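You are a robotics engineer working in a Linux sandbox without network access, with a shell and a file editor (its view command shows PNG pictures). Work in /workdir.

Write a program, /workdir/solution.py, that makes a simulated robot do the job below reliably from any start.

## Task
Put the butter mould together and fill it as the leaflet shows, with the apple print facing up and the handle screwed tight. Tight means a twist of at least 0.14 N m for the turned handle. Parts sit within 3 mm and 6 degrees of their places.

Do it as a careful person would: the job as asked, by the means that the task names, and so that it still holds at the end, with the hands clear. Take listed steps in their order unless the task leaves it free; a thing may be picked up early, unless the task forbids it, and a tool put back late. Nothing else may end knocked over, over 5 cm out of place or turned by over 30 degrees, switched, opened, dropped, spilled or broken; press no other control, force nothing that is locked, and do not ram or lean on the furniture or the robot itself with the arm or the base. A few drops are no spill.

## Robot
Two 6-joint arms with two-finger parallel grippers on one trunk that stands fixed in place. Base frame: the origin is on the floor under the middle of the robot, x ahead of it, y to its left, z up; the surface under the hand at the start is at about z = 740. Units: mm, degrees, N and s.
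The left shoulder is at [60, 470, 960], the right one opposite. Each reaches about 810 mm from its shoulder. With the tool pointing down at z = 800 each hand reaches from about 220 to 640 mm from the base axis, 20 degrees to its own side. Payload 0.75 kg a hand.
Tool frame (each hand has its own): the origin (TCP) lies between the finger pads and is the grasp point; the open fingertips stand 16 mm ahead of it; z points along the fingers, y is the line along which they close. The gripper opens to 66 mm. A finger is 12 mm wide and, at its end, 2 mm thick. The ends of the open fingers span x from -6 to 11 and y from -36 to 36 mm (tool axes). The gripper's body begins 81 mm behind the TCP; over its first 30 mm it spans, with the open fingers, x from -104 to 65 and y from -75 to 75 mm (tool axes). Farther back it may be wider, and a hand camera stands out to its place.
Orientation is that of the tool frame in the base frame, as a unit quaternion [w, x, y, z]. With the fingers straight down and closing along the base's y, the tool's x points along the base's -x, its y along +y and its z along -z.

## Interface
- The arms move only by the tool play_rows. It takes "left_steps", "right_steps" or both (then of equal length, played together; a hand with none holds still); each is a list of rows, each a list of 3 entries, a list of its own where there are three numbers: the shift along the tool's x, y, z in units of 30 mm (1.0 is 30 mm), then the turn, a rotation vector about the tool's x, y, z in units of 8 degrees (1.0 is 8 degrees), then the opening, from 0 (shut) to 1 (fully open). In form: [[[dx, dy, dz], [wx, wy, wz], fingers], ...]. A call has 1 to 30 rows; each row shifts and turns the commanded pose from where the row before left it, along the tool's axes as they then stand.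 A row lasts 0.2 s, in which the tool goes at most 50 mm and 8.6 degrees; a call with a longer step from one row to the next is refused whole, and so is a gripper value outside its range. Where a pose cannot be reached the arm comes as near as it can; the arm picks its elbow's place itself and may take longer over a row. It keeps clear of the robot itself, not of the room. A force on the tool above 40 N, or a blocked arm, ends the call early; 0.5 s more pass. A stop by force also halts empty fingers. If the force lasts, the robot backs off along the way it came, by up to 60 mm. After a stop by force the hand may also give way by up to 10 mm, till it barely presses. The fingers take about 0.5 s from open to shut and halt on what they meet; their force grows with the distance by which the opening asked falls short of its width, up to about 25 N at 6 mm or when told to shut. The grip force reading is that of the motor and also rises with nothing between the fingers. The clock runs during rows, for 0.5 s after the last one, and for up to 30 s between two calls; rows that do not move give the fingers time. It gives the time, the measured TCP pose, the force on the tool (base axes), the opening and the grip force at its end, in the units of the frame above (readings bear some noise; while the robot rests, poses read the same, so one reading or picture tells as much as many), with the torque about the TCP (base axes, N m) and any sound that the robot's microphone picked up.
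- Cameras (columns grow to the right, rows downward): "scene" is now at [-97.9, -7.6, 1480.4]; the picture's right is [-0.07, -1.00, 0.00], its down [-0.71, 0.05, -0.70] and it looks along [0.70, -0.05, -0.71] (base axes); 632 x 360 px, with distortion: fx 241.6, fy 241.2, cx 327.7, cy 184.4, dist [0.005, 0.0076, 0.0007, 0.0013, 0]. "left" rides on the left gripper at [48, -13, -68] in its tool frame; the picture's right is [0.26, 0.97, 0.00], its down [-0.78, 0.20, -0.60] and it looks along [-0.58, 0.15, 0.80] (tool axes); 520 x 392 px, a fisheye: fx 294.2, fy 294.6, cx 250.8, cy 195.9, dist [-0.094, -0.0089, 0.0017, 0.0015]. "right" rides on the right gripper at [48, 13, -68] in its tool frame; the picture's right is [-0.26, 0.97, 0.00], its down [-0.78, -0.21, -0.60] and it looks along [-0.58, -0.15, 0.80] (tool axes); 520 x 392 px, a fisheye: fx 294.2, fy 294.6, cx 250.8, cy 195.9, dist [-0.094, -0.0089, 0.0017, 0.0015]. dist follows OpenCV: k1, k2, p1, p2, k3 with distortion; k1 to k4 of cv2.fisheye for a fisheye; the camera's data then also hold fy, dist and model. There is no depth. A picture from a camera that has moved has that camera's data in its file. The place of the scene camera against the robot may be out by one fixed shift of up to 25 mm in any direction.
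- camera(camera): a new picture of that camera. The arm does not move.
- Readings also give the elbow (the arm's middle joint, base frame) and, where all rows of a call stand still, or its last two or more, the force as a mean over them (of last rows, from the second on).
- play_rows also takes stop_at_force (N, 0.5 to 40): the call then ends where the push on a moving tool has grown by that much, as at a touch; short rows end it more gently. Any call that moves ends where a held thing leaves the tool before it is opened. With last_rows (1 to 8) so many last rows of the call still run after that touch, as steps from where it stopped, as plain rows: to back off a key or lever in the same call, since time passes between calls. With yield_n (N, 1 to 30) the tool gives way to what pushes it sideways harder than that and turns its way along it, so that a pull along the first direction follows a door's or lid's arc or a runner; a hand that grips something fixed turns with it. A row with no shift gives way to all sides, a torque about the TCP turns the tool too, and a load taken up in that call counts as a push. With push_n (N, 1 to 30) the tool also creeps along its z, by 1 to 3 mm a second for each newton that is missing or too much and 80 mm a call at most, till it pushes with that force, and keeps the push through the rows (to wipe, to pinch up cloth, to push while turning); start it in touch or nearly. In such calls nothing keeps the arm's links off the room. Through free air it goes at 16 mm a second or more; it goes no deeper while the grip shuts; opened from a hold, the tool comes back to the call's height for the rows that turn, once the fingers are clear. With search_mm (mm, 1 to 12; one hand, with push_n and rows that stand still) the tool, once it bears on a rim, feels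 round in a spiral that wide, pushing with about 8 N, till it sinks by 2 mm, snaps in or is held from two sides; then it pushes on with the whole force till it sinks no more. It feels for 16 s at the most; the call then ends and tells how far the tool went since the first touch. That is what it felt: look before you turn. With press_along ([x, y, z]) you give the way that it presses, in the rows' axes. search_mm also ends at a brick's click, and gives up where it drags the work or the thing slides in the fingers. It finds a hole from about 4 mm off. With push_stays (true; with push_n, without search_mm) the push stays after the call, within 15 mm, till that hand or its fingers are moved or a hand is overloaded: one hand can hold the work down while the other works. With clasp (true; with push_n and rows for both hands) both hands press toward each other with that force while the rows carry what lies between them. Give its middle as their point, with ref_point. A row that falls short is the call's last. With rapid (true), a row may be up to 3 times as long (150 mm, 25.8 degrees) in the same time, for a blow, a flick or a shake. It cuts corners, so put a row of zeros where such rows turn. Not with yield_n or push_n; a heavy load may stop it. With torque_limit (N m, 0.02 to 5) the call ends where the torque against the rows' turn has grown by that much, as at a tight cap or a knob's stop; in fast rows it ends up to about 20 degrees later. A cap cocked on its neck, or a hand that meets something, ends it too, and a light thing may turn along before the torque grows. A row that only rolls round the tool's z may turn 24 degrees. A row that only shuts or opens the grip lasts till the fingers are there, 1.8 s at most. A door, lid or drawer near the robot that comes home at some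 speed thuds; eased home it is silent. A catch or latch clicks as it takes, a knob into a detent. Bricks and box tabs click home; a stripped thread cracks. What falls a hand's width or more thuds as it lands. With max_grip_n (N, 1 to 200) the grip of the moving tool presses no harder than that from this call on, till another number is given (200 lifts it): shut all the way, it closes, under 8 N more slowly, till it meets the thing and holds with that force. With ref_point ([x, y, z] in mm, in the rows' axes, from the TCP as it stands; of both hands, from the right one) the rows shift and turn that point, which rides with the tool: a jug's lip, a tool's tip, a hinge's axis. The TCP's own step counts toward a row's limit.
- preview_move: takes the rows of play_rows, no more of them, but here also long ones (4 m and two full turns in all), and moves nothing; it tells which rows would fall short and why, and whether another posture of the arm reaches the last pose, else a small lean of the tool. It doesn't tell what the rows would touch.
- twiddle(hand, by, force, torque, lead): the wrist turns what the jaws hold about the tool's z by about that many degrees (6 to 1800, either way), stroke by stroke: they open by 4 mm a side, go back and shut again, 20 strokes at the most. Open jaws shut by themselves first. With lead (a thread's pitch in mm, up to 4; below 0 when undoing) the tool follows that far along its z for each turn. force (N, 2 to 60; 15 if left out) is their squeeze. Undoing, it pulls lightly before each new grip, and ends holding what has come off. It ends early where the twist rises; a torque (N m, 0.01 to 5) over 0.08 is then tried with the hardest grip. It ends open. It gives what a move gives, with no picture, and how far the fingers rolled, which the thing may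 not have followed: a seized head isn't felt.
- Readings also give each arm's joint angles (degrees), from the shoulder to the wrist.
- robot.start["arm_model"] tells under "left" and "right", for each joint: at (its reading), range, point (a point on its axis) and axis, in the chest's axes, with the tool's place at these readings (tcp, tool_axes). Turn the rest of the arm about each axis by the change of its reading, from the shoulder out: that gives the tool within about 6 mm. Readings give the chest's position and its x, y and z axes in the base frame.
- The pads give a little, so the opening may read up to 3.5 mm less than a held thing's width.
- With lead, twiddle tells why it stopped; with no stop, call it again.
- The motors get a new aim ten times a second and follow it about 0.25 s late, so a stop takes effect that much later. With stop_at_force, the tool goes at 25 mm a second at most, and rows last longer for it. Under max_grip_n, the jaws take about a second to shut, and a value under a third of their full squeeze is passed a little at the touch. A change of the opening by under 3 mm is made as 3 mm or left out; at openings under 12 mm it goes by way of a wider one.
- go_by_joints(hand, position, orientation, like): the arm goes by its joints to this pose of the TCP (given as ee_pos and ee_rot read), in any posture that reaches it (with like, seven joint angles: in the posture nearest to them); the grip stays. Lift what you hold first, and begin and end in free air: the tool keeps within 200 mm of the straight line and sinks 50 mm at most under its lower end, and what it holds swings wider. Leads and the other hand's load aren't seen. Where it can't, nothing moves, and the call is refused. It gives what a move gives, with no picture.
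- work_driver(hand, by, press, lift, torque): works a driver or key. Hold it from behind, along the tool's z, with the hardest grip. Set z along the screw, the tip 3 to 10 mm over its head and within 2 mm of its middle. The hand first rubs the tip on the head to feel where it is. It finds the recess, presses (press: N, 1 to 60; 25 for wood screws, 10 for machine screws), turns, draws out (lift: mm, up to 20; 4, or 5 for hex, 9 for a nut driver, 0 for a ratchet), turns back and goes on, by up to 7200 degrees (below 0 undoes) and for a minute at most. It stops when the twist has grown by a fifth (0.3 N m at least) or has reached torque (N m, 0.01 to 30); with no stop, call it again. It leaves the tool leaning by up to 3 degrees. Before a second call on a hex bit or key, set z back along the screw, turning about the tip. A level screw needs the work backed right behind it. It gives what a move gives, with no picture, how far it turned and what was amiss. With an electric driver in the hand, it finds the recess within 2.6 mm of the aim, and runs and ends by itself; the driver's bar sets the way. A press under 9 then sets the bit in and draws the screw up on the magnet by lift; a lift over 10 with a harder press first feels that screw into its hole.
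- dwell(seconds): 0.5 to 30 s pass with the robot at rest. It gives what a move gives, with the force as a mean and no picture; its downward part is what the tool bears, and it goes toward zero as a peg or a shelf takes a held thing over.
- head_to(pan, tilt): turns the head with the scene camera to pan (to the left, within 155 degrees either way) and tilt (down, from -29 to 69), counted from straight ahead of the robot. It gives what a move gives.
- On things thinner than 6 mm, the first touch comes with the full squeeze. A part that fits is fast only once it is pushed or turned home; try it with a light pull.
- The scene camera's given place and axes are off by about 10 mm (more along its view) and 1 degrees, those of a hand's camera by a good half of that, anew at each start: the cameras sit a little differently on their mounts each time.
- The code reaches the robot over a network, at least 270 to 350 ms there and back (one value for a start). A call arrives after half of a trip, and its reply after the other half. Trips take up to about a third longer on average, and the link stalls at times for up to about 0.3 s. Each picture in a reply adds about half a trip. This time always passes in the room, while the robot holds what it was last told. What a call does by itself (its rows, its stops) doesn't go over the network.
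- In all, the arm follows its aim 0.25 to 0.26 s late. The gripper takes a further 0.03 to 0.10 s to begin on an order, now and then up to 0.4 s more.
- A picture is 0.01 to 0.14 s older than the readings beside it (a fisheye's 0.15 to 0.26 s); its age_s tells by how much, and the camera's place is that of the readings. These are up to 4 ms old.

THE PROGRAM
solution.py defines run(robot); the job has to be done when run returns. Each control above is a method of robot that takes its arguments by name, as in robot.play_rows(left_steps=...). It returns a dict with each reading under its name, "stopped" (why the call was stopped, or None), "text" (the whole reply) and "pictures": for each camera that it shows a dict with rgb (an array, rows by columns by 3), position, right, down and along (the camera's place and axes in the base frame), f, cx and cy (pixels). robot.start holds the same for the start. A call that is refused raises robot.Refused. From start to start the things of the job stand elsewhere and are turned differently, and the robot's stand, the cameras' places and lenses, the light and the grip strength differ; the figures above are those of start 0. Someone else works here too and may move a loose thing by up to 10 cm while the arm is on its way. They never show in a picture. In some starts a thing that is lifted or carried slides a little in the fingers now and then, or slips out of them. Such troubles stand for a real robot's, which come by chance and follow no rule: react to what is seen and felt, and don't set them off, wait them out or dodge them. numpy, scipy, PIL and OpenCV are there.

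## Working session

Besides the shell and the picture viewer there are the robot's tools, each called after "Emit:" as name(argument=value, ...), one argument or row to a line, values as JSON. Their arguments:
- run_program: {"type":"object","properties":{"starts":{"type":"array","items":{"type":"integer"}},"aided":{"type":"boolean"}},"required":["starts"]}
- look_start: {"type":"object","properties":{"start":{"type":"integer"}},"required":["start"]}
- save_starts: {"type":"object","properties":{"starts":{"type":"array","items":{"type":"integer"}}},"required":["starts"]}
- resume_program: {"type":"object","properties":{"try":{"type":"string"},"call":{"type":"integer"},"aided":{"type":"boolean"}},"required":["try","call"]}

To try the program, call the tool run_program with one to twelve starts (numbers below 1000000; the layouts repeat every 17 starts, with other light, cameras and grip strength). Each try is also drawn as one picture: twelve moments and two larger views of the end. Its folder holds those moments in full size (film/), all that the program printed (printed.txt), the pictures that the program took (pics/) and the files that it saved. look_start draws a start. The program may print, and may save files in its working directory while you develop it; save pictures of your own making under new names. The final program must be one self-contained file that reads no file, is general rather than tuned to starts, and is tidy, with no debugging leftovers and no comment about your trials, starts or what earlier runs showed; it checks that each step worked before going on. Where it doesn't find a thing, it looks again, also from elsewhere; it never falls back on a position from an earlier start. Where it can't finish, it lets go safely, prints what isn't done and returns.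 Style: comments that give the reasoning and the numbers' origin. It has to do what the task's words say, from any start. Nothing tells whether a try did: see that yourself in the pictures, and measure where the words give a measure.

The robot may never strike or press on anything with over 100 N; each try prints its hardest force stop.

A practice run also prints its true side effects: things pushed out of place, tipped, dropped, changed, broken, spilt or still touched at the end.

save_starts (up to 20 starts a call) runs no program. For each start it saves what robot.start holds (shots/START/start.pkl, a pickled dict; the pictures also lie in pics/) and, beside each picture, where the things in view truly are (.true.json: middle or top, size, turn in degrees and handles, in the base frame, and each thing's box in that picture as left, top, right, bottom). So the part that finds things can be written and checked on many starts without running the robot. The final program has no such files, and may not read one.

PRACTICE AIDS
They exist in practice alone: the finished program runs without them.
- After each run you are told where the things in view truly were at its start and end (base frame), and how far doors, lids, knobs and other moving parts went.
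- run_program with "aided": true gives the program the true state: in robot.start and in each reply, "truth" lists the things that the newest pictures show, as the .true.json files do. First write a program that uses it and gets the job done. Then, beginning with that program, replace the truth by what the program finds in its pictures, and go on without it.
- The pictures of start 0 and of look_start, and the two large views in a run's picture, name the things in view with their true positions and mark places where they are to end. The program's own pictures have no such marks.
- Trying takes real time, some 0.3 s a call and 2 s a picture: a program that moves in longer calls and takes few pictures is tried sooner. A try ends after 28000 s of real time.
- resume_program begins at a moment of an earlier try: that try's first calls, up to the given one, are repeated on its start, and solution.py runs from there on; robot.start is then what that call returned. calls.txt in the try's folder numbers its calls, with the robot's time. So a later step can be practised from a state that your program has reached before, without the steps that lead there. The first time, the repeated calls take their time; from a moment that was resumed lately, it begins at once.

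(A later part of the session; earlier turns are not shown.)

```bash
cd /workdir && cat src/e_find.py src/g_plan.py
```

```text
# ------------------------------------------------------------ finding things

CELL = 4.0
GRID = np.stack(np.meshgrid(np.arange(160, 860, CELL), np.arange(-640, 640, CELL), indexing="ij"), -1)
ON_TABLE = np.array([1.0, 1.0, 0.02, 0.02, 0.02, 1.0])  # scales an uncertainty for a thing that stands level

LYING = shift(z=16.7) @ turn(y=-90) @ shift(z=-21)  # the handle on its side
COUNTS = {"base": 1, "side": 2, "end": 2, "butter": 1, "print": 1, "press": 1, "clamp": 2, "handle": 1}
RACK_SLOTS = {"side": ("long rack", [turn(z=a) @ shift(y=-28.2, z=8) for a in (0, 180)]),
              "end": ("short rack", [turn(z=a) @ shift(x=-26.3, z=8) for a in (90, 270)])}
# How far a part may be off its place in what holds it.
PLAY = {"long rack": [3, 0.6, 0.1, 0.5, 0.05, 0.4], "short rack": [0.5, 2, 0.1, 0.05, 0.5, 0.7], "base": [0.4] * 6}


def guises(kind, count):
    """The ways in which so many parts of a kind may be met. Each is a group: a list of (kind, pose in the group)."""
    groups = [[(kind, LYING)]] if kind == "handle" else []
    if kind in RACK_SLOTS:
        name, slots = RACK_SLOTS[kind]
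        groups.append([(name, np.eye(4))] + [(kind, T) for T in slots[:count]])
    return groups + [[(kind, np.eye(4))]]


def cells(P):
    """The grid cells under points, as an index."""
    i = np.clip(np.round((P[..., :2] - GRID[0, 0]) / CELL).astype(int), 0, np.array(GRID.shape[:2]) - 1)
    return i[..., 0], i[..., 1]


def votes(world, pictures, colour, height):
    """For each grid cell at a height: how many pictures show the colour there, and how many show table."""
    points, yes, no = np.dstack([GRID, np.full(GRID.shape[:2], TABLE + height)]), 0.0, 0.0
    for picture in pictures:
        P = apply(inv(world.camera_of(picture).pose()), points)
        uv = picture.project(P)
        clear = picture.clear(uv) & (P[..., 2] > 0.4 * np.linalg.norm(P, axis=-1))
        yes = yes + clear * picture.sample(picture.maps[colour], uv)
        no = no + clear * picture.sample(picture.maps["table"], uv)
    return yes, no


def proposals(world, pictures, members, allowed, count):
    """Level poses at which a block of the group's size is filled with its colour and has table all round."""
    solids = [(SHAPES[kind], T) for kind, T in (members[1:] if "rack" in members[0][0] else members[:1])]
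    corners = np.vstack([apply(T, (s.boxes if len(s.boxes) else s.blocks).reshape(-1, 3)) for s, T in solids])
    centre = (corners.min(0) + corners.max(0)) / 2 * [1, 1, 0]
    size = corners.max(0) - centre
    # The block looks the same from several sides; the group may not.
    lopsided = np.abs(sum(T[:2, 3] for _, T in members)).max() > 10
    spins = range(0, 360, 45) if members[0][1] is LYING else (0, 180) if lopsided else (0,)
    # Seen from the robot, a low cut shows where the block begins and a high one where it ends.
    low, high = {"clamp": (0.6, 0.9), "handle": (0.35, 0.7)}.get(members[0][0], (0.25, 0.92))
    cuts = [votes(world, pictures, solids[-1][0].colour, share * size[2]) for share in (low, high)]
    yes, no = np.minimum(cuts[0][0], cuts[1][0]), np.maximum(cuts[0][1], cuts[1][1])
    filled, empty = yes / (yes + 3 * no + 0.2), no / (no + 0.2)
    reach = int(np.hypot(*size[:2]) / CELL) + 5
    window = np.dstack(np.meshgrid(*[np.arange(-reach, reach + 1) * CELL] * 2, indexing="ij"))
    yaws, score = np.arange(0, 180, 6.0), []
    for yaw in yaws:
        d = (np.abs(window @ turn(z=yaw)[:2, :2]) - size[:2]).max(-1)
        inside, ring = 1.0 * (d < 0), 1.0 * ((d > 3) & (d < 14))
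        score.append(cv2.filter2D(filled, -1, inside / inside.sum()) + cv2.filter2D(empty, -1, ring / ring.sum()) - 1)
    score, found = np.where(allowed, score, -1), []
    for _ in range(count):
        i, a, b = np.unravel_index(score.argmax(), score.shape)
        if score[i, a, b] > 0.05:
            found.append([flat(*GRID[a, b], yaws[i] + spin) @ shift(*-centre) for spin in spins])
        alike = np.abs(wrap(2 * (yaws - yaws[i]))) < (50 if reach > 12 else 360)
        score[alike, max(a - 5, 0):a + 6, max(b - 5, 0):b + 6] = -1
    return found


def map_table(world, pictures):
    """Notes where the table is bare or bears known things. Beyond that, as at the leaflet that
    leans at the back, anything is taken to rise at 60 degrees."""
    bare = cv2.morphologyEx((votes(world, pictures, "table", 0)[1] > 0.7).astype(np.uint8), cv2.MORPH_OPEN, np.ones((3, 3)))
    _, labels, stats, _ = cv2.connectedComponentsWithStats(bare, connectivity=4)
    largest = (labels == 1 + stats[1:, cv2.CC_STAT_AREA].argmax()).astype(np.uint8)
    top = cv2.fillConvexPoly(np.zeros_like(bare), cv2.convexHull(cv2.findNonZero(largest)), 1)
    level = np.dstack([GRID, np.full(GRID.shape[:2], TABLE + 10)])
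    known = np.min([b.shape.distance(apply(inv(b.pose()), level)) for b in world.bodies], 0) < 25
    world.free = (top & (bare | known)) > 0
    unknown = (~world.free & ~known & (GRID[..., 0] > 450)).astype(np.uint8)
    world.relief = np.minimum(1.7 * CELL * cv2.distanceTransform(unknown, cv2.DIST_L2, 3), 200)


def hole_darkness(world, pictures, body):
    """How much darker than the rest a board is where the print board has its holes (log ratio)."""
    spots, ratios = np.array([(x, y, body.shape.boxes[0, 1, 2]) for y in (0, 18, -18) for x in (-38.8, 38.8)]), []
    for picture in pictures:
        P = apply(inv(world.camera_of(picture).pose()) @ body.pose(), spots)
        if picture.fisheye and picture.clear(picture.project(P)).all() and np.linalg.norm(P[0]) < 480:
            shade = picture.sample(picture.maps["shade"], picture.project(P)[None])[0] / 3
            ratios.append(np.median(shade[2:]) - shade[:2].mean())
    return np.median(ratios) if ratios else 0.2


def try_group(world, pictures, members, T, sigma):
    """Puts the members into the world at T and fits them to the pictures. Returns how well they fit, and the bodies."""
    kind, local = members[0]
    bodies = [Body(world, kind, None, T @ local, np.zeros(6))]
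    # The butter may lie on its slate, or half on it.
    bodies[0].loosen(sigma * ON_TABLE + (kind == "butter") * np.array([0, 0, 4, 4, 4, 0]), axes=T)
    for kind, local in members[1:]:
        bodies.append(Body(world, kind, bodies[0], local, PLAY[bodies[0].kind]))
    far = {p: np.linalg.norm(world.camera_of(p).pose()[:3, 3] - T[:3, 3]) for p in pictures}
    fits = []
    for picture in sorted(pictures, key=far.get):
        shares = [world.see(picture, body, 0.6) for body in bodies[::-1]]
        fits += [(share, 1 / far[picture]) for share, body in zip(shares, bodies[::-1])
                 if share is not None and "rack" not in body.kind]
        if len(fits) >= 6 or (len(fits) >= 3 and not any(share for share, _ in fits)):
            break
    P = np.vstack([apply(b.pose(), b.shape.skin) for b in bodies])
    if not fits or any(b.shape.distance(apply(inv(b.pose()), P)).min() < -1.5 for b in world.bodies if b not in bodies):
        return 0.0, bodies
    shares, weights = np.array(fits).T
    score = (shares * weights).sum() / (weights.sum() + 0.25 * weights.mean())  # one picture alone proves less
    if kind in ("print", "press") and (hole_darkness(world, pictures, bodies[0]) > 0.2) != (kind == "print"):
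        score *= 0.5
    return score, bodies


def find(world, pictures, members, near=None, radius=150.0):
    """Adds the best-fitting instance of a group to the world and returns its bodies, or None."""
    allowed = np.ones(GRID.shape[:2], bool) if near is None else np.linalg.norm(GRID - near[:2], axis=-1) < radius
    kind = members[0][0]
    for body in world.bodies:
        if {kind, body.kind} != {"butter", "slate"}:
            level = np.dstack([GRID, np.full(GRID.shape[:2], min(body.middle()[2], TABLE + 30))])
            allowed &= body.shape.distance(apply(inv(body.pose()), level)) > 10
    before, best = world.save(), (0.55, None, None)
    for poses in proposals(world, pictures, members, allowed, 6):
        for T in poses:
            score, bodies = try_group(world, pictures, members, T, np.array([4, 4, 4, 4, 4, 15 if kind == "handle" else 5]))
            if score > best[0]:
                best = score, bodies, world.save()
            world.restore(before)
        if best[0] > 0.8:
            break
    if best[1]:
        world.restore(best[2])
    note("find", [k for k, _ in members], best[1] and best[0], best[1] and best[1][0].middle())
    return best[1]


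# ------------------------------------------------------------------ planning

@functools.lru_cache(maxsize=64)
def hand_points(width):
    """Points over the hand in tool axes, and the room that each needs: none at the tips, more farther back."""
    fingers = [np.linspace(c[i], c[i + 1], n).reshape(-1, 3) for c in Fingers(width).corners for i, n in ((0, 9), (1, 4))]
    body = [(x, y, z) for x in np.linspace(-104, 65, 9) for y in np.linspace(-75, 75, 8) for z in (-81, -130)
            if z == -81 or x in (-104, 65) or abs(y) == 75]
    camera = [(x, y, z) for x, z in ((45, -66), (66, -54), (78, -73)) for y in (-35, -12, 12, 35)]
    P = np.vstack([*fingers, body, camera])
    return P, np.minimum(0.06 * np.linalg.norm(P[:, ::2] - [3.5, 16], axis=1), 6.0)


HAND = Shape("dark", [(-104, 78, -78, 78, -230, -54), (-25, 22, -65, 65, -54, 16)])  # a hand as an obstacle to the other


def clearance(world, P, ignore=()):
    """How far each point is from the table, from what stands on it, and from the robot's trunk and shoulders."""
    x, y, z = np.moveaxis(P, -1, 0)
    room = np.min([z - TABLE - world.relief[cells(P)], np.maximum(x - 175, z - 832), np.hypot(x - 60, abs(y) - 470) - 115], 0)
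    for body in world.bodies:
        if body not in ignore:
            near = np.linalg.norm(P - body.middle(), axis=-1) < body.shape.radius + np.minimum(room, 40)
            room[near] = np.minimum(room[near], body.shape.distance(apply(inv(body.pose()), P[near])))
    return room


def gaps(body, poses, others):
    """Seen from above, how far the body and its riders keep from the others at each of the poses; -1 off the table."""
    taken = np.zeros(GRID.shape[:2], np.uint8)
    for other in others:
        if not other.rides_on(body):
            cv2.fillConvexPoly(taken, cv2.convexHull(np.int32(cells(apply(other.pose(), other.shape.points))[::-1]).T.copy()), 1)
    room = np.where(body.world.free, CELL * cv2.distanceTransform(1 - taken, cv2.DIST_L2, 3).clip(0, 50), -1)
    P = np.vstack([apply(inv(body.pose()) @ b.pose(), np.vstack([b.shape.points[::3], b.shape.skin[::3]])) for b in body.group()])
    return room[cells(P @ poses[:, :3, :3].transpose(0, 2, 1) + poses[:, None, :3, 3])].min(1)


def leaning(x, y, z, azimuth, lean):
    """The tool pose whose fingertips reach down to a point, leaning toward an azimuth with the camera underneath."""
    return shift(x, y, z + 5 * abs(np.sin(np.radians(lean)))) @ turn(z=azimuth) @ turn(y=-lean) @ DOWN @ shift(-3.5, 0, -16)


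class Grip:
    """One way to pinch a part: the tool's pose in the part's axes before the fingers shut, and after."""

    def __init__(self, before, after, width, cost, skew=0):
        self.before, self.after, self.width, self.cost, self.skew = before, after, width, cost, skew
        self.gape = width and min(width + 16 + 0.8 * abs(skew), 66.0)  # the opening with which to come down


def pinches(places, top, depth, azimuth, width, skews=(0,), cost=0.0, roll=0):
    """Grips that go so deep under the top at places (x, y), closing across the azimuth.

    The pads stay flat on the part however the hand leans about the closing line, and leaning outward
    adds up to 120 mm of reach. A part may also be met askew or rolled: it turns as the fingers shut.
    """
    grips = []
    for (x, y), way, lean, skew in itertools.product(places, (azimuth, azimuth + 180), range(-30, 51, 5), skews):
        place = shift(x, y, top - depth) @ turn(z=way)
        G = leaning(0.5 * depth * np.tan(np.radians(lean)), 0, 0, 0, lean)
        grips.append(Grip(place @ turn(z=skew) @ turn(x=roll) @ G, place @ G, width,
                          cost + np.hypot(x, y) / 30 + (lean / 35) ** 2 + abs(skew) / 25 + 0.5 * bool(skew), skew))
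    return grips


def pinches_round(places, top, depth, width, cost):
    """Grips from all sides, for a peg; without a width, the shut fingers are set on the places."""
    return [g for azimuth in range(0, 180, 15) for g in pinches(places, top, depth, azimuth, width, cost=cost)]


def knob_pinches(pitches, skews=(0,)):
    """Grips across the handle's knob; the pitch is the angle between the hand and the handle's axis."""
    return [Grip(shift(z=29.5) @ turn(x=skew) @ G, shift(z=29.5) @ G, 33.4, abs(skew) / 25, skew)
            for pitch, way, skew in itertools.product(pitches, (0, 180), skews)
            for G in [turn(y=pitch) @ turn(z=way) @ DOWN @ shift(-3, 0, -6)]]


def along(*xs):
    return [(x, 0) for x in xs]


def across(*ys):
    return [(0, y) for y in ys]


# Grips that carry a part. The base is taken by the ridge between its slots.
GRIPS = {
    "base": pinches(along(0, -20, 20), 23.5, 7.5, 0, 58),
    "print": pinches(along(0, -20, 20, -35, 35), 12, 9.5, 0, 57)
    + [g for roll in (-4, 4) for g in pinches(along(0, -20, 20, -35, 35), 12, 8.5, 0, 57, cost=1.5, roll=roll)],
    "side": pinches(along(0, -20, 20, -36, 36), 76, 28, 0, 12, (0, -12, 12)),
    "end": pinches(across(0, -10, 10), 66, 22, 90, 10) + pinches(across(0, -10, 10), 66, 14, 90, 10, (0, -15, 15), 0.5),
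    "clamp": pinches(across(0, -18, 18, -32, 32), 37, 10.5, 90, 10, (0, -15, 15, -30, 30, -45, 45)),
    "butter": pinches(along(0, -12, 12), 44, 12, 0, 54),
    "press": pinches(along(0, -20, 20), 16, 8.5, 0, 56.5) + pinches_round(along(0), 30, 11, 7.5, 1.5),
    "handle": knob_pinches(np.arange(40, 141, 2.5)),
}
# Holds that are only good for sliding a thing along the table. The print board is hooked by a hole.
SLIDING_GRIPS = {
    "base": pinches(along(-60, 60, -78, 78), 23.5, 7.5, 0, 58) + pinches_round(along(-39, 39), 33, 7, 7.5, 1.0),
    "print": pinches_round(along(-39, 39), 12.8, 0, 0, 0.0),
    "end": pinches(across(0, -10, 10), 66, 14, 90, 10, (-25, 25), 0.5),
    "handle": knob_pinches(np.arange(40, 141, 5), (-20, 20, -35, 35, -50, 50)),
}
SCREWING_GRIPS = [Grip(G, G, 33.4, 0.0) for way in range(0, 360, 15) for G in [shift(z=29.5) @ turn(z=way) @ DOWN]]
APPROACH = 45.0  # a grip or a seat is come to from this far above


def reach_cost(arm, T, rise=APPROACH):
    """The cost of working at and above each tool pose: it rises toward the joints' limits and is infinite at them."""
    room = np.minimum(joint_room(arm.joints_for(T)), joint_room(arm.joints_for(shift(z=max(rise, APPROACH)) @ T)))
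    return np.where(room > 0.08, 2 * (1 - np.minimum(room, 1)) ** 2, np.inf)


@contextlib.contextmanager
def supposing(body, T):
    """Plan as though the body, and all that rides on it, stood at T."""
    local = body.local
    body.set_pose(T)
    yield
    body.local = local


def crowding(world, tool, opening):
    """The cost of the hand's being near things at a tool pose and on the way down to it."""
    P, need = hand_points(opening)
    P = apply(tool, P)
    room = (clearance(world, np.array([P, P + [0, 0, APPROACH / 2]])) - need).min(0)
    return np.inf if room.min() < 0 else 0.7 * ramp(room[need > 3].min(), 8, 0)


def best_transfer(world, body, grips, goals, goal_cost=0.0, rise=APPROACH):
    """The cheapest (cost, arm, grip, goal's number) that takes the body from where it is to one of the goals."""
    start, goals = body.pose(), np.reshape(goals, (-1, 4, 4))
    before, after, cost = (np.array([getattr(g, name) for g in grips]) for name in ("before", "after", "cost"))
    costs = np.full((2, len(goals), len(grips)), np.inf)
    for arm, table in zip(world.arms, costs):
        here = cost + reach_cost(arm, start @ before)
        able = np.isfinite(here)
        table[:, able] = here[able] + reach_cost(arm, goals[:, None] @ after[able], rise) + np.reshape(goal_cost, (-1, 1))
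    best, crowd, tries = (np.inf, None, None, None), {}, 1500
    for a, k, i in zip(*np.unravel_index(np.argsort(costs, axis=None), costs.shape)):
        if costs[a, k, i] >= best[0] or not tries:
            break
        if i not in crowd:
            crowd[i] = crowding(world, start @ before[i], grips[i].gape)
        if costs[a, k, i] + crowd[i] < best[0]:
            tries -= 1
            with supposing(body, goals[k]):
                total = costs[a, k, i] + crowd[i] + crowding(world, goals[k] @ after[i], grips[i].width and grips[i].width + 5)
            if total < best[0]:
                best = total, world.arms[a], grips[i], k
    return best


def onward_cost(arms, grips, starts, goals, rise=APPROACH):
    """For each of the starts, the cost of the best transfer to one of the goals, by reach alone."""
    before, after, cost = (np.array([getattr(g, name) for g in grips]) for name in ("before", "after", "cost"))
    best = np.full(len(starts), np.inf)
    for arm in arms:
        there = cost + reach_cost(arm, goals[:, None] @ after, rise).min(0)
        for i in np.argsort(there)[:min(np.isfinite(there).sum(), 150)]:
            best = np.minimum(best, there[i] + reach_cost(arm, starts @ before[i]))
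    return best


def within_reach(arm, T, back):
    """The joints for pose T, drawn back toward the shoulder by so much (to no nearer than 420 mm), and
    as much more as it takes."""
    inward = (SHOULDER[arm.side] - T[:3, 3]) * [1, 1, 0]
    back = np.clip(np.linalg.norm(inward) - 420, 0, back)
    q = arm.joints_for(np.array([shift(*unit(inward) * d) @ T for d in np.arange(back, back + 200, 8)]))
    return q[np.argmax(joint_room(q) > 0.05)]


def route(arm, goal):
    """Joint corners of the lowest way to the goal's joints on which the hand and its load keep clear."""
    def room(points):
        return np.minimum(clearance(arm.world, points, load), HAND.distance(apply(inv(arm.other.pose()), points))) - need

    P, need = hand_points(max(arm.opening, arm.width))
    load = arm.tool.group()
    for body in load:
        P = np.vstack([P, apply(inv(arm.pose()) @ body.pose(), body.shape.points[::2])])
    need, ends, best = np.pad(need, (0, len(P) - len(need))), (arm.pose(), arm.pose_at(goal)), (-np.inf, None)
    for back, rise in itertools.product((0, 130), (0, 25, 50, 80, 110, 150, 190)):
        lifts = [max(min(U[2, 3] for U in ends) + rise - T[2, 3], 0) for T in ends]
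        corners = [within_reach(arm, shift(z=lift) @ T, back) for T, lift in zip(ends, lifts) if lift > 5 or back] + [goal]
        path = np.vstack([np.linspace(a, b, int(np.abs(b - a).max() / 2) + 2)[1:] for a, b in zip([arm.q, *corners], corners)])
        cloud = np.array([apply(arm.pose_at(q), P) for q in path])
        # Each point keeps 18 mm, except that it may come and go from wherever it begins and ends.
        allowed = [room(apply(T, P)) - 3 + 0.25 * np.linalg.norm(cloud - apply(T, P), axis=-1) for T in ends]
        spare = (room(cloud) - np.minimum(np.minimum(*allowed), 18)).min()
        if spare >= 0:
            return corners
        best = max(best, (spare, corners), key=lambda option: option[0])
    if best[0] < -10:
        raise Trouble(f"no clear way for the {arm.side} arm")
    return best[1]


def viewpoint(arm, point, distance, swing=0):
    """Joints that put a point in the free upper half of the camera's picture, the hand swung by about so much."""
    azimuth = heading(point - SHOULDER[arm.side]) + swing
    direction = unit(np.array([-0.38, -0.008 * arm.camera.local[1, 3], 0.92]))
    options = np.array(list(itertools.product(range(-90, 91, 15), range(-20, 31, 10), range(0, 151, 30))))
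    T = np.array([shift(*point) @ turn(z=azimuth + a) @ turn(y=-10 - b) @ DOWN
                  @ shift(*-arm.camera.local[:3, 3] - (distance + c) * direction) for a, b, c in options])
    cost = reach_cost(arm, T) + ((options / [40, 25, 60]) ** 2).sum(1) + ramp(arm.joints_for(T)[:, 2], 125, 150) * 3
    for i in np.argsort(cost)[:np.isfinite(cost).sum()]:
        if clearance(arm.world, apply(T[i], hand_points(arm.width)[0])).min() > 35:
            return arm.joints_for(T[i])
    raise Trouble(f"the {arm.side} hand finds no place to look from")
```

```bash
cd /workdir && cat src/h_job.py
```

```text
# ----------------------------------------------------------- seeing the table

def hand_pose(x, y, z, azimuth=0.0, lean=0.0):
    return shift(x, y, z) @ turn(z=azimuth) @ turn(y=-lean) @ DOWN


# Views (x, y, z, azimuth, lean) that cover the left half of the table from different sides.
SURVEY = np.array([(330, 380, 980, 0, 0), (290, 130, 980, 0, 0), (330, 200, 960, -50, 10), (490, 160, 970, 0, 0),
                   (480, 330, 960, -70, 0), (530, 400, 970, -10, 0), (400, 200, 970, 70, 0)])
PARKED = (260, 640, 1000, 40, 0)


class Bench:
    """Both arms, and what they know of the table. One arm works at a time; the other one is parked."""

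    def __init__(self, robot):
        self.robot, self.world = robot, World()
        self.arms = [Arm(self.world, robot, side) for side in ("left", "right")]

    def bodies(self, kind):
        return [b for b in self.world.bodies if b.kind == kind]

    def missing(self):
        return [kind for kind, count in COUNTS.items() if len(self.bodies(kind)) < count]

    def nearest_arm(self, point):
        return self.arms[int(point[1] < 0)]

    def mirrored(self, arm, x, y, z, azimuth, lean):
        """The joints for a pose given for the left arm."""
        k = np.sign(SHOULDER[arm.side][1])
        return within_reach(arm, hand_pose(x, k * y, z, k * azimuth, lean), 0)

    def park(self, arm):
        if not arm.parked:
            arm.sweep(route(arm, self.mirrored(arm, *PARKED)))
            arm.parked = True

    def go(self, arm, q):
        self.park(arm.other)
        arm.parked = False
        arm.sweep(route(arm, q))

    def look(self, arm, *first):
        """Takes a picture and corrects all that it shows. Returns it, and how well each body fitted."""
        picture = arm.picture()
        return picture, self.world.observe(picture, first)

    def views_of(self, arm, point, distances):
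        """Looks at a point from straight ahead, from the left and from the right."""
        for distance, swing in zip(distances, (0, 60, -60)):
            self.go(arm, viewpoint(arm, point, distance, swing))
            yield self.look(arm)

    def scene_picture(self):
        for arm in self.arms:
            self.park(arm)
        data = self.robot.camera(camera="scene")["pictures"]["scene"]
        if self.world.scene_camera is None:
            U, _, V = np.linalg.svd(np.c_[data["right"], data["down"], data["along"]])
            self.world.scene_camera = Frame(self.world, None, pose(U @ V, data["position"]), [15, 15, 18, 0.8, 0.8, 0.8])
        picture = Picture(data)
        self.world.mask_robot(picture)
        return picture

    def calibrate(self):
        """Each hand camera learns its place from its fingers' outlines, and each arm its offsets from the base,
        which is large and easy to find. Returns the pictures of the base."""
        self.arms[0].call("head_to", pan=0, tilt=48)
        hints = [T[0][:3, 3] for T in proposals(self.world, [self.scene_picture()], guises("base", 1)[0], True, 3)]
        hints += [np.array([x, y, TABLE]) for x, y in ((450, 0), (400, 220), (400, -220))]
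        pictures = []
        for arm in self.arms:
            self.go(arm, self.mirrored(arm, *SURVEY[0]))
            for width in (30, 66):
                arm.set_opening(width)
                picture, fingers = arm.picture(mask=False), Fingers(arm.width)
                self.world.match(picture, arm.tool, lambda T: Sighting(picture, fingers, T))
            while not self.bodies("base"):
                if not hints:
                    raise Trouble("the base is not to be found")
                self.go(arm, viewpoint(arm, hints[0], 340))
                find(self.world, [arm.picture()], guises("base", 1)[0], hints.pop(0))
            pictures += [picture for picture, _ in self.views_of(arm, self.bodies("base")[0].middle(), (340, 260, 260))]
        return pictures

    def take_stock(self, looks, pictures=(), near=None):
        """Forgets the things that the looks did not show in their places, and searches the pictures for all that lacks."""
        world, tally = self.world, collections.Counter()
        pictures = [*pictures, *(picture for picture, _ in looks)]
        for _, seen in looks:
            tally.update({body: 1 if share else -1 for body, share in seen.items() if share is not None})
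        for body in list(world.bodies):
            boards = body.group()[1:] if "rack" in body.kind else []
            if sum(tally[b] for b in boards or [body]) < 0 and body.root().kind != "base" or body.kind == "base" and tally[body] < 0:
                note("lost", body.kind)
                self.forget(body)
        with world.reviewing():
            for kind in COUNTS:
                for _ in range(COUNTS[kind]):
                    lacking = COUNTS[kind] - len(self.bodies(kind))
                    if lacking and not any(find(world, pictures, group, near) for group in self.guises(kind, lacking)):
                        break
            if not self.bodies("slate"):
                find(world, pictures, guises("slate", 1)[0], near)
        return pictures

    def forget(self, body):
        if body.kind == "base":
            self.mould = [(b.kind, inv(body.pose()) @ b.pose()) for b in body.group()]
        self.world.bodies = [b for b in self.world.bodies if not b.rides_on(body)]

    def guises(self, kind, count):
        return [self.mould] if kind == "base" else guises(kind, count) if self.bodies("base") else []

    def survey(self, pictures=()):
        """Looks over the whole table, and again from shifted places as long as something lacks."""
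        for offset in ((0, 0, 0, 0, 0), (-40, 50, -30, 25, 10), (30, -40, -40, -25, 15)):
            looks = []
            for arm in sorted(self.arms, key=lambda arm: arm.parked):
                for view in SURVEY + offset:
                    self.go(arm, self.mirrored(arm, *view))
                    looks.append(self.look(arm))
            scene = self.scene_picture()
            for base in self.bodies("base"):
                self.world.see(scene, base)
            pictures = self.take_stock(looks, [scene, *pictures])
            with self.world.reviewing():
                map_table(self.world, pictures)
            if not self.missing():
                return
            pictures = []
        raise Trouble("not to be found: " + ", ".join(self.missing()))


# ---------------------------------------------------------------- single acts

class Hands(Bench):
    """Picking up, setting down, sliding and fitting. Each act raises Trouble unless it is seen or felt to work."""

    def confirm(self, arm, *bodies):
        """Takes a picture, which has to show the first body in its place and none of the others out of place."""
        seen = self.look(arm, *bodies)[1]
        note("confirm", {b.kind: seen[b] for b in bodies if seen[b] is not None})
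        if not seen[bodies[0]]:
            raise Trouble(f"the {bodies[0].kind} is not where it was")
        return seen

    def check_hold(self, arm):
        """Measures how the part sits in the fingers, between which it may have slid or swung."""
        if arm.width < arm.grip.width - 5:
            raise Trouble(f"the {arm.held.kind} has slipped out")
        picture = arm.picture()
        for play in (1.0, 4.0, 10.0):
            arm.held.loosen(play * np.array([1, 0.1, 1, 0.2, 1.3, 0.2]), axes=arm.pose())
            if self.world.see(picture, arm.held, 0.7 if play < 10 else 0.6):
                note("hold", play, unstep(inv(arm.held.local @ arm.grip.after)))
                return self.world.observe(picture, skip=arm.held)
        raise Trouble(f"the {arm.held.kind} is not seen in the hand")

    def reach_for(self, arm, body, grip):
        """Brings the open fingers down round a part, steering by the hand's camera."""
        def above(height):
            return shift(z=height) @ body.pose() @ grip.before

        arm.opening = grip.gape
        self.go(arm, arm.joints_for(above(APPROACH)))
        if body.kind == "handle":
            body.loosen([3, 3, 0, 0, 0, 3], axes=pose(None, body.middle()))  # it rolls
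        self.confirm(arm, body)
        top = apply(body.pose(), body.shape.points)[:, 2].max() - apply(above(0), (3.5, 0, 16))[2]
        arm.settle(above(min(top + 10, APPROACH)))
        self.confirm(arm, body)
        arm.settle(above(0), 2.0, 2)
        note("at grip", unstep(inv(above(0)) @ arm.pose()))
        if np.linalg.norm((arm.pose() - above(0))[:3, 3]) > 5:
            raise Trouble(f"the fingers do not get down to the {body.kind}")

    def shut_on(self, arm, body):
        # Butter dents from 7 N on.
        arm.set_opening(0, max_grip_n=5.5 if body.kind == "butter" else 200)
        note("gripped", arm.width, arm.reply[arm.side + "_gripper_force"])

    def pick(self, arm, body, grip):
        self.reach_for(arm, body, grip)
        self.shut_on(arm, body)
        if not -4 < arm.width - grip.width < 3:
            raise Trouble(f"the {body.kind} is not square between the fingers")
        # The pads square the part up and centre it; along them it stays where it was.
        support = body.root()
        body.attach(arm.tool)
        body.local = step(unstep(body.local @ grip.before) * [1, 0, 1, 0, 1, 0]) @ inv(grip.after)
        body.loosen(np.array([1.0, 0.5, 1.0, 1.0, 1.5, 1.0]) * (2 if grip.skew else 1), [1, 0, 1, 0, 1, 0], arm.pose())
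        arm.held, arm.grip = body, grip
        if support is not body:
            support.loosen((1.5 + abs(grip.skew) / 2) * ON_TABLE)
        arm.settle(shift(z=30) @ arm.pose(), 3.0, 4)  # the base's weight alone pulls the arm down by 25 mm
        self.check_hold(arm)

    def withdraw(self, arm):
        """Opens the fingers a little and takes them straight up."""
        arm.held = None
        if arm.opening < arm.width + 5:
            arm.set_opening(arm.width + 11)
        arm.settle(shift(z=APPROACH) @ arm.pose(), 4.0, 2)

    def set_down(self, arm, goal):
        """Stands the held part on the table."""
        def above(height):
            return shift(z=height) @ goal @ inv(body.local)

        body = arm.held
        self.go(arm, arm.joints_for(above(25)))
        self.check_hold(arm)
        arm.settle(above(8), 2.0)
        arm.line(above(-4), 2)
        if body.pose()[2, 3] > goal[2, 3] + 2:
            arm.line(above(-8), 2)
        note("set down", unstep(inv(goal) @ body.pose()))
        body.attach(None)
        body.set_pose(shift(*(body.pose() - goal)[:2, 3]) @ goal)
        body.loosen(2.5 * ON_TABLE, [1, 1, 0, 0, 0, 1], pose(None, body.middle()))
        self.withdraw(arm)
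        self.confirm(arm, body)

    def carry(self, arm, body, grip, goal):
        self.pick(arm, body, grip)
        self.set_down(arm, goal)

    def slide(self, arm, body, grip, goal):
        """Slides a thing, and the rack that it may stand in, along the table."""
        self.reach_for(arm, body, grip)
        if grip.width:
            self.shut_on(arm, body)
        start, end = (shift(z=0 if grip.width else -7) @ T for T in (arm.pose(), goal @ grip.after))
        arm.line(start)
        arm.line(end, 3, start)
        root = body.root()
        root.set_pose(goal @ inv(body.pose()) @ root.pose())
        root.loosen(4 * ON_TABLE, axes=pose(None, root.middle()))
        self.withdraw(arm)
        self.confirm(arm, body)

    def lower_into(self, arm, seat, entry, drop):
        """Lowers the held part until it is so much (drop) above its seat; at entry it first meets other parts."""
        def above(height):
            return shift(z=height) @ seat() @ inv(body.local)

        def miss():
            return unstep(inv(seat()) @ body.pose())

        body, base = arm.held, self.bodies("base")[0]
        self.go(arm, arm.joints_for(above(entry + 25)))
        for _ in range(3):
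            seen = self.check_hold(arm)
            note("wait", miss(), {b.kind: seen[b] for b in base.group() if seen.get(b) is not None})
            shares = [seen.get(b) for b in base.group()]
            if 0.0 in shares and not any(shares):
                raise Trouble("the mould is not where it was")
            for height in (entry + 10, entry + 5):
                arm.settle(above(height), 0.8)
                self.check_hold(arm)
                note("hover", miss())
            # Friction may keep the hand 5 mm behind its command; more than that, and the part bears on a rim.
            while height > drop - 3 and miss()[2] < height + 7:
                height = max(height - 11, drop - 4)
                arm.line(above(height), 2)
                note("down", height, miss(), np.array(arm.reply[arm.side + "_force"]))
            if miss()[2] > drop + 2 and body.kind != "butter":
                arm.feel_in(8, 4)
            self.shaken(base)
            self.check_hold(arm)
            note("end", miss())
            if miss()[2] < drop + 3:
                return
            arm.line(above(entry + 15), 3)
        raise Trouble(f"the {body.kind} does not go in")

    def shaken(self, base):
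        """After a push the mould may have slid a little, and its parts within their play."""
        base.loosen(0.7 * ON_TABLE)
        for part in base.group()[1:]:
            part.loosen([0.3, 0.3, 0.05, 0.3, 0.1, 0.1])
```

```bash
cd /workdir && cat src/i_steps.py
```

```text
# ------------------------------------------------------------------- the job

# The leaflet's steps. Each kind's seats on the base: their places along it and their height; how far above
# its seat a part first meets others; and how far above it the fingers have to let go, since they do not
# fit between the walls and the butter or the pressing board.
Fit = collections.namedtuple("Fit", "places height entry drop")
FITS = {
    "print": Fit([0], 24, 9, 0),
    "side": Fit([0], 14, 22, 0),
    "end": Fit([-56.9, 56.9], 24, 66, 0),
    "clamp": Fit([-74.35, 74.35], 65, 25, 0),
    "butter": Fit([0], 36, 54, 23),
    "press": Fit([0], 80, 10, 4),
    "handle": Fit([0], 95.5, 15, 12),
}
EASY = 3.0  # a transfer that costs less than this is made at once


class Job(Hands):
    """Decides what to do next from what is on the table now, so that it can go on after any mishap."""

    def __init__(self, robot):
        super().__init__(robot)
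        self.mould, self.site, self.tight = guises("base", 1)[0], None, False

    @property
    def base(self):
        return self.bodies("base")[0]

    def seats(self, kind):
        """The poses that a kind of part may take, in the base's axes: for each place both ways round."""
        fit, placed = FITS[kind], self.base.group()
        sides = sorted((b.local for b in placed if b.kind == "side"), key=lambda T: T[1, 3])
        if kind == "side":
            return np.array([turn(z=a) @ shift(y=-35.8, z=fit.height) for a in (0, 0, 180, 180)])
        seats = [shift(x, 0, fit.height) for x in fit.places]
        if kind == "handle":
            seats = [b.local @ shift(z=15.5) for b in placed if b.kind == "press"] or seats
        elif len(sides) == 2 and kind != "print":
            # The sides have a millimetre of play, and their grooves and notches with them.
            pairs = [(apply(sides[0], (x, 0, 70)), apply(sides[1], (-x, 0, 70))) for x in fit.places]
            seats = [shift(*(a + b)[:2] / 2, fit.height) @ turn(z=(heading(b - a) - 90) * (len(pairs) > 1)) for a, b in pairs]
        return np.array([seat @ turn(z=a) for seat in seats for a in (0, 180)])

    def seat_of(self, body):
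        """The number of the place that the body is seated in, or None. The fits themselves bound it sideways."""
        for k, seat in enumerate(self.seats(body.kind) if body.parent is self.base else ()):
            if (np.abs(unstep(inv(seat) @ body.local)) < [5, 5, 2.8, 5, 5, 360 if body.kind == "handle" else 6]).all():
                return k // 2

    def open_seats(self, kind):
        filled = [self.seat_of(body) for body in self.bodies(kind)]
        return [k for k in range(2 * COUNTS[kind]) if k // 2 not in filled]

    def spots(self, body, worth, margin=30):
        """Free places on the table for a body, and what each costs; worth(poses) is the cost of going on from there."""
        level = np.array([flat(x, y, yaw) for x in range(260, 580, 30) for y in range(-450, 451, 30) for yaw in range(0, 360, 30)])
        found = []
        for poses in (level @ group[0][1] for group in guises(body.kind, 1) if len(group) == 1):
            poses = poses[gaps(body, poses, self.world.bodies) > margin]
            with supposing(self.base, self.base.pose() if self.site is None else self.site):
                poses = poses[gaps(body, poses, [self.base]) > 60]
            cost = worth(poses) + np.linalg.norm(poses[:, :3, 3] - body.middle(), axis=1) / 300
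            best = np.argsort(cost)[:300]
            found.append((poses[best], cost[best]))
        return [np.concatenate(column) for column in zip(*found)]

    def slides(self, root):
        """Poses to which a thing can be slid without meeting others. A rack stays within 42 mm and 24 degrees of its home."""
        start, rack = root.pose(), "rack" in root.kind
        middle = root.middle()
        poses = np.array([shift(*middle) @ turn(z=way) @ shift(far) @ turn(z=spin - way) @ shift(*-middle) @ start
                          for far in ((10, 25, 40) if rack else (25, 50, 80, 120)) for way in range(0, 360, 30)
                          for spin in ((0, -12, 12, -23, 23) if rack else (0, -20, 20, -40, 40))])
        if rack:
            moved = np.array([unstep(inv(root.home) @ T) for T in poses])
            poses = poses[(np.linalg.norm(moved[:, :2], axis=1) < 42) & (np.abs(moved[:, 5]) < 24)]
        ways = np.array([between(start, T, 4) for T in poses]).reshape(-1, 4, 4)
        room = gaps(root, np.vstack([[start], ways]), self.world.bodies)
        return poses[room[1:].reshape(-1, 4).min(1) >= min(room[0], 10)]

    def bring_nearer(self, body, grips, goals, rise, direct):
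        """Carries or slides a part to where it is easier to take, if that beats the direct cost. Returns whether it did."""
        def worth(poses):
            # Where it is still out of reach, nearer is better.
            far = np.min([np.linalg.norm(poses[:, :3, 3] - shoulder, axis=1) for shoulder in SHOULDER.values()], 0)
            onward = onward_cost(self.arms, grips, poses, goals, rise)
            if body.kind == "handle" and grips is SCREWING_GRIPS:
                upright = np.array([flat(400, y, yaw) for y in (-250, 250) for yaw in range(0, 360, 60)])
                onward = np.where(poses[:, 2, 2] > 0.9, onward, 3 + onward_cost(self.arms, GRIPS["handle"], poses, upright))
            return 1 + np.minimum(onward, 15 + np.maximum(far - 500, 0) / 8)

        root, options = body.root(), []
        if root is body or root is self.base:
            spots, cost = self.spots(body, worth)
            options.append((best_transfer(self.world, body, GRIPS[body.kind], spots, cost), self.carry, body, spots))
        if root is body or "rack" in root.kind:
            slides = self.slides(root) @ inv(root.pose())
            cost = worth(slides @ body.pose()) + (2 if root is body else 0)
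            for member in root.group()[root is not body:]:
                holds, poses = GRIPS[member.kind] + SLIDING_GRIPS.get(member.kind, []), slides @ member.pose()
                options.append((best_transfer(self.world, member, holds, poses, cost), self.slide, member, poses))
        (cost, arm, grip, k), act, member, poses = min(options, key=lambda option: option[0][0])
        note("nearer", body.kind, direct, cost, act.__name__, arm and (arm.side, unstep(inv(member.pose()) @ poses[k]), grip.skew))
        if cost >= 1.3 * direct:
            return False
        act(arm, member, grip, poses[k])
        return True

    def prepare_site(self):
        """Gets the base to where both arms work well on it, with room round it. Returns whether anything was to do."""
        base = self.base
        sites = np.array([base.pose()] + [flat(x, y, yaw) for x in range(300, 400, 20) for y in range(-60, 61, 20)
                                          for yaw in range(0, 180, 15)])
        cost = 1.5 * (np.arange(len(sites)) > 0)
        for kind, fit in FITS.items():
            grips = [g for g in (SCREWING_GRIPS if kind == "handle" else GRIPS[kind]) if g.cost < 1]
            after, price = np.array([g.after for g in grips]), np.array([g.cost for g in grips])
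            arms = {self.nearest_arm(b.middle()) for b in self.bodies(kind)}
            for arm, seat in itertools.product(arms, self.seats(kind)[::2]):
                cost += (price + reach_cost(arm, sites[:, None] @ seat @ after, fit.entry + 25)).min(1) / (2 * len(arms))
        # The print board goes on first; the other parts have to be picked up beside the standing walls.
        movable = [b for b in self.world.bodies if b.kind in FITS and b.parent is None]
        near = np.array([gaps(base, sites, [b]) < (12 if b.kind == "print" else 35) for b in movable])
        fixed = gaps(base, sites, [b for b in self.world.bodies if b not in movable]) < 10
        fixed[0] = False
        k = np.argmin(cost + 1.5 * near.sum(0) + 1000 * fixed)
        self.site = sites[k]
        note("site", k, unstep(sites[k])[[0, 1, 5]], cost[k], [b.kind for b, n in zip(movable, near[:, k]) if n])
        for body in itertools.compress(movable, near[:, k]):
            grips = SCREWING_GRIPS if body.kind == "handle" else GRIPS[body.kind]
            if self.bring_nearer(body, grips, self.site @ self.seats(body.kind), FITS[body.kind].entry + 25, np.inf):
                return True
            raise Trouble(f"the {body.kind} cannot be cleared away")
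        if k == 0:
            return False
        goals = np.array([self.site, self.site @ turn(z=180)])
        cost, arm, grip, k = best_transfer(self.world, base, GRIPS["base"], goals)
        if arm:
            self.carry(arm, base, grip, goals[k])
        elif not self.bring_nearer(base, GRIPS["base"], goals, APPROACH, np.inf):
            raise Trouble("the base is out of reach")
        return True

    def deliver(self, kind):
        """Fits one more part of a kind, or does what has to come first."""
        fit, numbers = FITS[kind], self.open_seats(kind)
        grips, rise = SCREWING_GRIPS if kind == "handle" else GRIPS[kind], fit.entry + 25 - fit.drop
        goals = self.base.pose() @ self.seats(kind)[numbers] @ shift(z=fit.drop)
        plans = [(best_transfer(self.world, b, grips, goals, 0, rise), b) for b in self.bodies(kind) if self.seat_of(b) is None]
        # The harder board comes first, while the other one can still serve to slide their rack by.
        for (cost, arm, grip, k), body in sorted(plans, key=lambda plan: -plan[0][0]):
            note("plan", kind, cost, arm and (arm.side, unstep(grip.after), grip.skew))
            if cost > EASY and self.bring_nearer(body, grips, goals, rise, cost):
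                return
            if arm:
                self.pick(arm, body, grip)
                return self.fit(arm, lambda: self.base.pose() @ self.seats(kind)[numbers[k]])
        raise Trouble(f"the {kind} is out of reach")

    def fit(self, arm, seat):
        body, fit = arm.held, FITS[arm.held.kind]
        self.lower_into(arm, seat, fit.entry, fit.drop)
        if body.kind == "handle":
            raise SystemExit
        # Let go, the part settles somewhere between where it was held and its seat.
        miss = unstep(inv(seat()) @ body.pose())
        body.attach(self.base)
        body.set_pose(seat() @ step(miss * [0.5, 0.5, 0, 0, 0, 0.5]))
        body.loosen([1, 1, 1.5, 1, 1, 1], 0)
        self.withdraw(arm)
        self.confirm(arm, body)
        note("seated", body.kind, unstep(inv(seat()) @ body.pose()))
        if self.seat_of(body) is None:
            raise Trouble(f"the {body.kind} is not seated")

    def advance(self):
        """Does the next thing that is to be done. Returns False when nothing is left."""
        if len(self.base.group()) == 1 and self.prepare_site():
            return True
        self.site = None
        for kind in FITS:
            if self.open_seats(kind):
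                self.deliver(kind)
                return True
        return False
```

Emit:
run_program(
  starts=[11,14],
)

```text
start 11: the program ran to its end; ended at 433 s after 151 calls; force stops 0; side effects: butter side is still touched; picture: runs/020_start11/film.png
truly, at the start (base frame, mm): mould base middle [449.0, 53.0, 756.0], turned -178.0 degrees; apple print board middle [451.0, 317.0, 746.0], turned 7.0 degrees; grooved side middle [564.0, 354.0, 786.0], turned -105.0 degrees; end board middle [568.0, -199.0, 781.0], turned 3.0 degrees; mould clamp middle [664.0, -327.0, 759.0], turned 95.0 degrees; grooved side middle [618.0, 340.0, 786.0], turned 75.0 degrees; end board middle [619.0, -197.0, 781.0], turned 3.0 degrees; mould clamp middle [566.0, -398.0, 759.0], turned -49.0 degrees; butter block middle [318.0, -191.0, 762.0], turned -145.0 degrees; pressing board middle [461.0, 496.0, 755.0], turned 108.0 degrees; turned handle middle [449.0, -62.0, 757.0], turned 72.0 degrees; butter slate middle [445.0, -170.0, 743.0], turned -90.0 degrees; short rack middle [593.0, -198.0, 750.0], turned -87.0 degrees
truly, at the end (base frame, mm): mould base middle [294.0, -5.0, 756.0], turned -76.0 degrees; apple print board middle [294.0, -6.0, 770.0], turned -76.0 degrees; grooved side middle [560.0, 354.0, 815.0], turned -105.0 degrees; end board middle [568.0, -199.0, 781.0], turned 3.0 degrees; mould clamp middle [664.0, -327.0, 759.0], turned 95.0 degrees; grooved side middle [329.0, 2.0, 792.0], turned 104.0 degrees; end board middle [619.0, -197.0, 781.0], turned 3.0 degrees; mould clamp middle [566.0, -398.0, 759.0], turned -49.0 degrees; butter block middle [318.0, -191.0, 762.0], turned -145.0 degrees; pressing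 board middle [461.0, 496.0, 755.0], turned 108.0 degrees; turned handle middle [449.0, -62.0, 757.0], turned 72.0 degrees; long rack middle [583.0, 349.0, 750.0], turned -105.0 degrees; small salting crock middle [860.0, 410.0, 796.0], turned -90.0 degrees; large salting crock middle [830.0, 570.0, 826.0], turned -90.0 degrees; leaflet middle [807.0, -4.0, 873.0], turned -77.0 degrees
end', 'end'] 0.9 [604.1 -192.1 749.3]
[61] find ['butter'] 0.91 [327.8 -188.6 760.0]
[61] find ['print'] 0.89 [454.3 323.8 746.7]
[61] find ['press'] 0.87 [462.0 503.2 755.5]
[61] find ['clamp'] 0.87 [677.3 -320.9 758.7]
[61] find ['clamp'] 0.89 [579.5 -393.5 758.7]
[61] find ['handle'] 0.83 [457.2 -56.7 756.7]
[61] find ['slate'] 0.95 [455.0 -165.3 743.5]
[61] site 44 [300.0 0.0 105.0] 1.67 []
[64] confirm base:0.84
[67] confirm base:0.81
[68] at grip [0.2 -0.4 -0.2 -0.1 0.2 0.1]
[69] gripped 57.6 32.8
[72] hold 1.0 [0.7 -0.2 0.0 -0.0 -0.9 -0.2]
[74] hold 1.0 [0.7 -0.1 0.1 -0.0 -0.9 -0.1]
[78] set down [-1.0 -0.8 0.2 -0.1 0.3 -0.3]
[81] confirm base:0.79
[81] site 0 [300.7 -0.7 104.6] 0.17 []
[81] plan print 0.0 left [3.5 0.0 18.5 0.0 180.0 0.0] 0
[83] confirm print:0.9
[86] confirm print:0.91
[88] at grip [0.1 0.1 0.5 0.1 -0.1 -0.3]
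[89] gripped 55.7 33.1
[92] hold 1.0 [-0.0 -0.2 0.7 -0.4 -0.2 -0.2]
[94] hold 1.0 [0.0 -0.2 0.8 -0.3 -0.2 -0.2]
[94] wait [3.1 6.3 41.4 1.1 -0.7 -0.3] base:0.79
[98] hold 1.0 [-0.0 -0.1 0.8 -0.3 -0.1 -0.2]
[98] hover [0.4 0.4 21.1 0.1 0.1 0.3]
[102] hold 1.0 [-0.0 -0.1 0.7 -0.2 -0.1 -0.2]
[102] hover [0.8 -0.0 15.9 -0.1 0.2 -0.0]
[103] down 3 [-0.9 0.1 1.4 0.1 0.0 -0.1] [-3.3 5.4 -0.4]
[104] down -4 [0.4 0.3 0.4 0.2 -0.2 -0.1] [0.1 0.0 7.1]
[105] hold 1.0 [-0.0 -0.1 0.9 -0.2 -0.2 -0.2]
[105] end [0.2 0.2 0.2 0.1 -0.1 -0.1]
[109] confirm print:0.95
[109] seated print [0.2 0.3 0.4 -0.3 -0.5 -0.1]
[109] plan side 0.2 left [-3.5 0.0 64.0 -180.0 0.0 0.0] 0
[111] confirm side:0.8
[115] confirm side:0.83
[116] at grip [-0.2 -0.7 0.0 0.0 0.0 0.2]
[117] gripped 11.2 33.1
[121] hold 1.0 [0.4 -0.0 0.1 0.4 -0.1 0.1]
[124] hold 1.0 [0.9 -0.0 0.1 0.3 -0.2 0.1]
[124] wait [-4.3 -3.7 54.9 -1.1 0.5 -0.1] base:0.71 print:0.96
[128] hold 1.0 [1.3 -0.1 0.2 0.3 -0.4 0.2]
[128] hover [-2.3 0.4 33.7 0.2 0.1 0.0]
[132] hold 1.0 [1.6 -0.1 0.1 0.2 -0.5 0.2]
[132] hover [-0.5 1.8 26.6 0.3 0.0 0.1]
[133] down 16 [-1.1 -1.0 21.2 -0.1 0.2 -0.1] [-3.8 6.6 -0.6]
[134] down 5 [-2.0 -0.9 11.0 -0.1 0.5 0.2] [-2.9 4.6 -1.4]
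[135] down -4 [-2.6 -1.8 4.8 -0.0 0.4 0.1] [-2.6 5.2 4.1]
[136] feel None
[137] hold 1.0 [1.9 -0.1 2.4 -0.6 -2.4 0.3]
[137] end [-2.7 -0.3 0.9 0.4 -0.7 0.1]
[141] confirm side:0.9
[141] seated side [-1.4 -0.4 0.2 0.0 -0.1 -0.4]
[141] plan side 0.0 left [3.5 0.0 64.0 0.0 180.0 0.0] 0
[143] confirm side:0.79
[146] confirm side:0.87
[148] at grip [0.4 1.1 -0.1 -0.3 0.1 0.1]
[149] gripped 11.2 33.3
[152] TROUBLE the side is not seen in the hand

start 14: the program ran to its end; ended at 184 s after 72 calls; force stops 1, the hardest at 40 N; side effects: butter base is still touched; picture: runs/020_start14/film.png
truly, at the start (base frame, mm): mould base middle [517.0, 34.0, 756.0], turned 164.0 degrees; apple print board middle [457.0, 332.0, 746.0], turned -63.0 degrees; grooved side middle [585.0, 245.0, 786.0], turned -70.0 degrees; end board middle [632.0, -192.0, 781.0], turned -32.0 degrees; mould clamp middle [582.0, -338.0, 759.0], turned 70.0 degrees; grooved side middle [637.0, 264.0, 786.0], turned 110.0 degrees; end board middle [676.0, -220.0, 781.0], turned -32.0 degrees; mould clamp middle [303.0, -179.0, 759.0], turned -168.0 degrees; butter block middle [470.0, -190.0, 769.0], turned -164.0 degrees; pressing board middle [289.0, 317.0, 755.0], turned -140.0 degrees; turned handle middle [419.0, -416.0, 757.0], turned -166.0 degrees; butter slate middle [466.0, -151.0, 743.0], turned -107.0 degrees; short rack middle [654.0, -206.0, 750.0], turned -122.0 degrees
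truly, at the end (base frame, mm): mould base middle [512.0, 39.0, 782.0], turned 164.0 degrees; apple print board middle [457.0, 332.0, 746.0], turned -63.0 degrees; grooved side middle [585.0, 245.0, 786.0], turned -70.0 degrees; end board middle [632.0, -192.0, 781.0], turned -32.0 degrees; mould clamp middle [582.0, -338.0, 759.0], turned 70.0 degrees; grooved side middle [637.0, 264.0, 786.0], turned 110.0 degrees; end board middle [676.0, -220.0, 781.0], turned -32.0 degrees; mould clamp middle [303.0, -179.0, 759.0], turned -168.0 degrees; butter block middle [470.0, -190.0, 769.0], turned -164.0 degrees; pressing board middle [289.0, 317.0, 755.0], turned -140.0 degrees; turned handle middle [419.0, -416.0, 757.0], turned -166.0 degrees; butter slate middle [466.0, -151.0, 743.0], turned -107.0 degrees; long rack middle [611.0, 255.0, 750.0], turned -70.0 degrees; short rack middle [654.0, -206.0, 750.0], turned -122.0 degrees; leaflet middle [819.0, 41.0, 873.0], turned -90.0 degrees
[12] find ['base'] 0.75 [532.8 43.2 757.0]
[61] find ['long rack', 'side', 'side'] 0.82 [619.8 250.3 749.3]
[61] find ['short rack', 'end', 'end'] 0.86 [657.6 -214.8 749.3]
[61] find ['butter'] 0.96 [471.3 -196.9 767.4]
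[61] find ['print'] 0.87 [467.2 328.3 746.7]
[61] find ['press'] 0.91 [298.0 316.2 755.5]
[61] find ['clamp'] 0.83 [582.5 -346.9 758.7]
[61] find ['clamp'] 0.65 [304.2 -181.3 758.7]
[61] find ['handle'] 0.73 [416.9 -422.4 756.7]
[61] find ['slate'] None None
[61] site 203 [340.0 -20.0 150.0] 1.55 []
[63] confirm base:0.77
[66] confirm base:0.79
[67] at grip [0.1 -0.1 -1.1 0.2 -0.0 0.0]
[68] gripped 57.7 27.4
[72] hold 1.0 [-0.3 -0.4 -0.7 -0.2 2.2 0.0]
[73] TROUBLE stopped in row 4 (left hand): the force on the tool passed its limit at 40 N (the readings are from after the stop); the commanded pose is now the measured one
```

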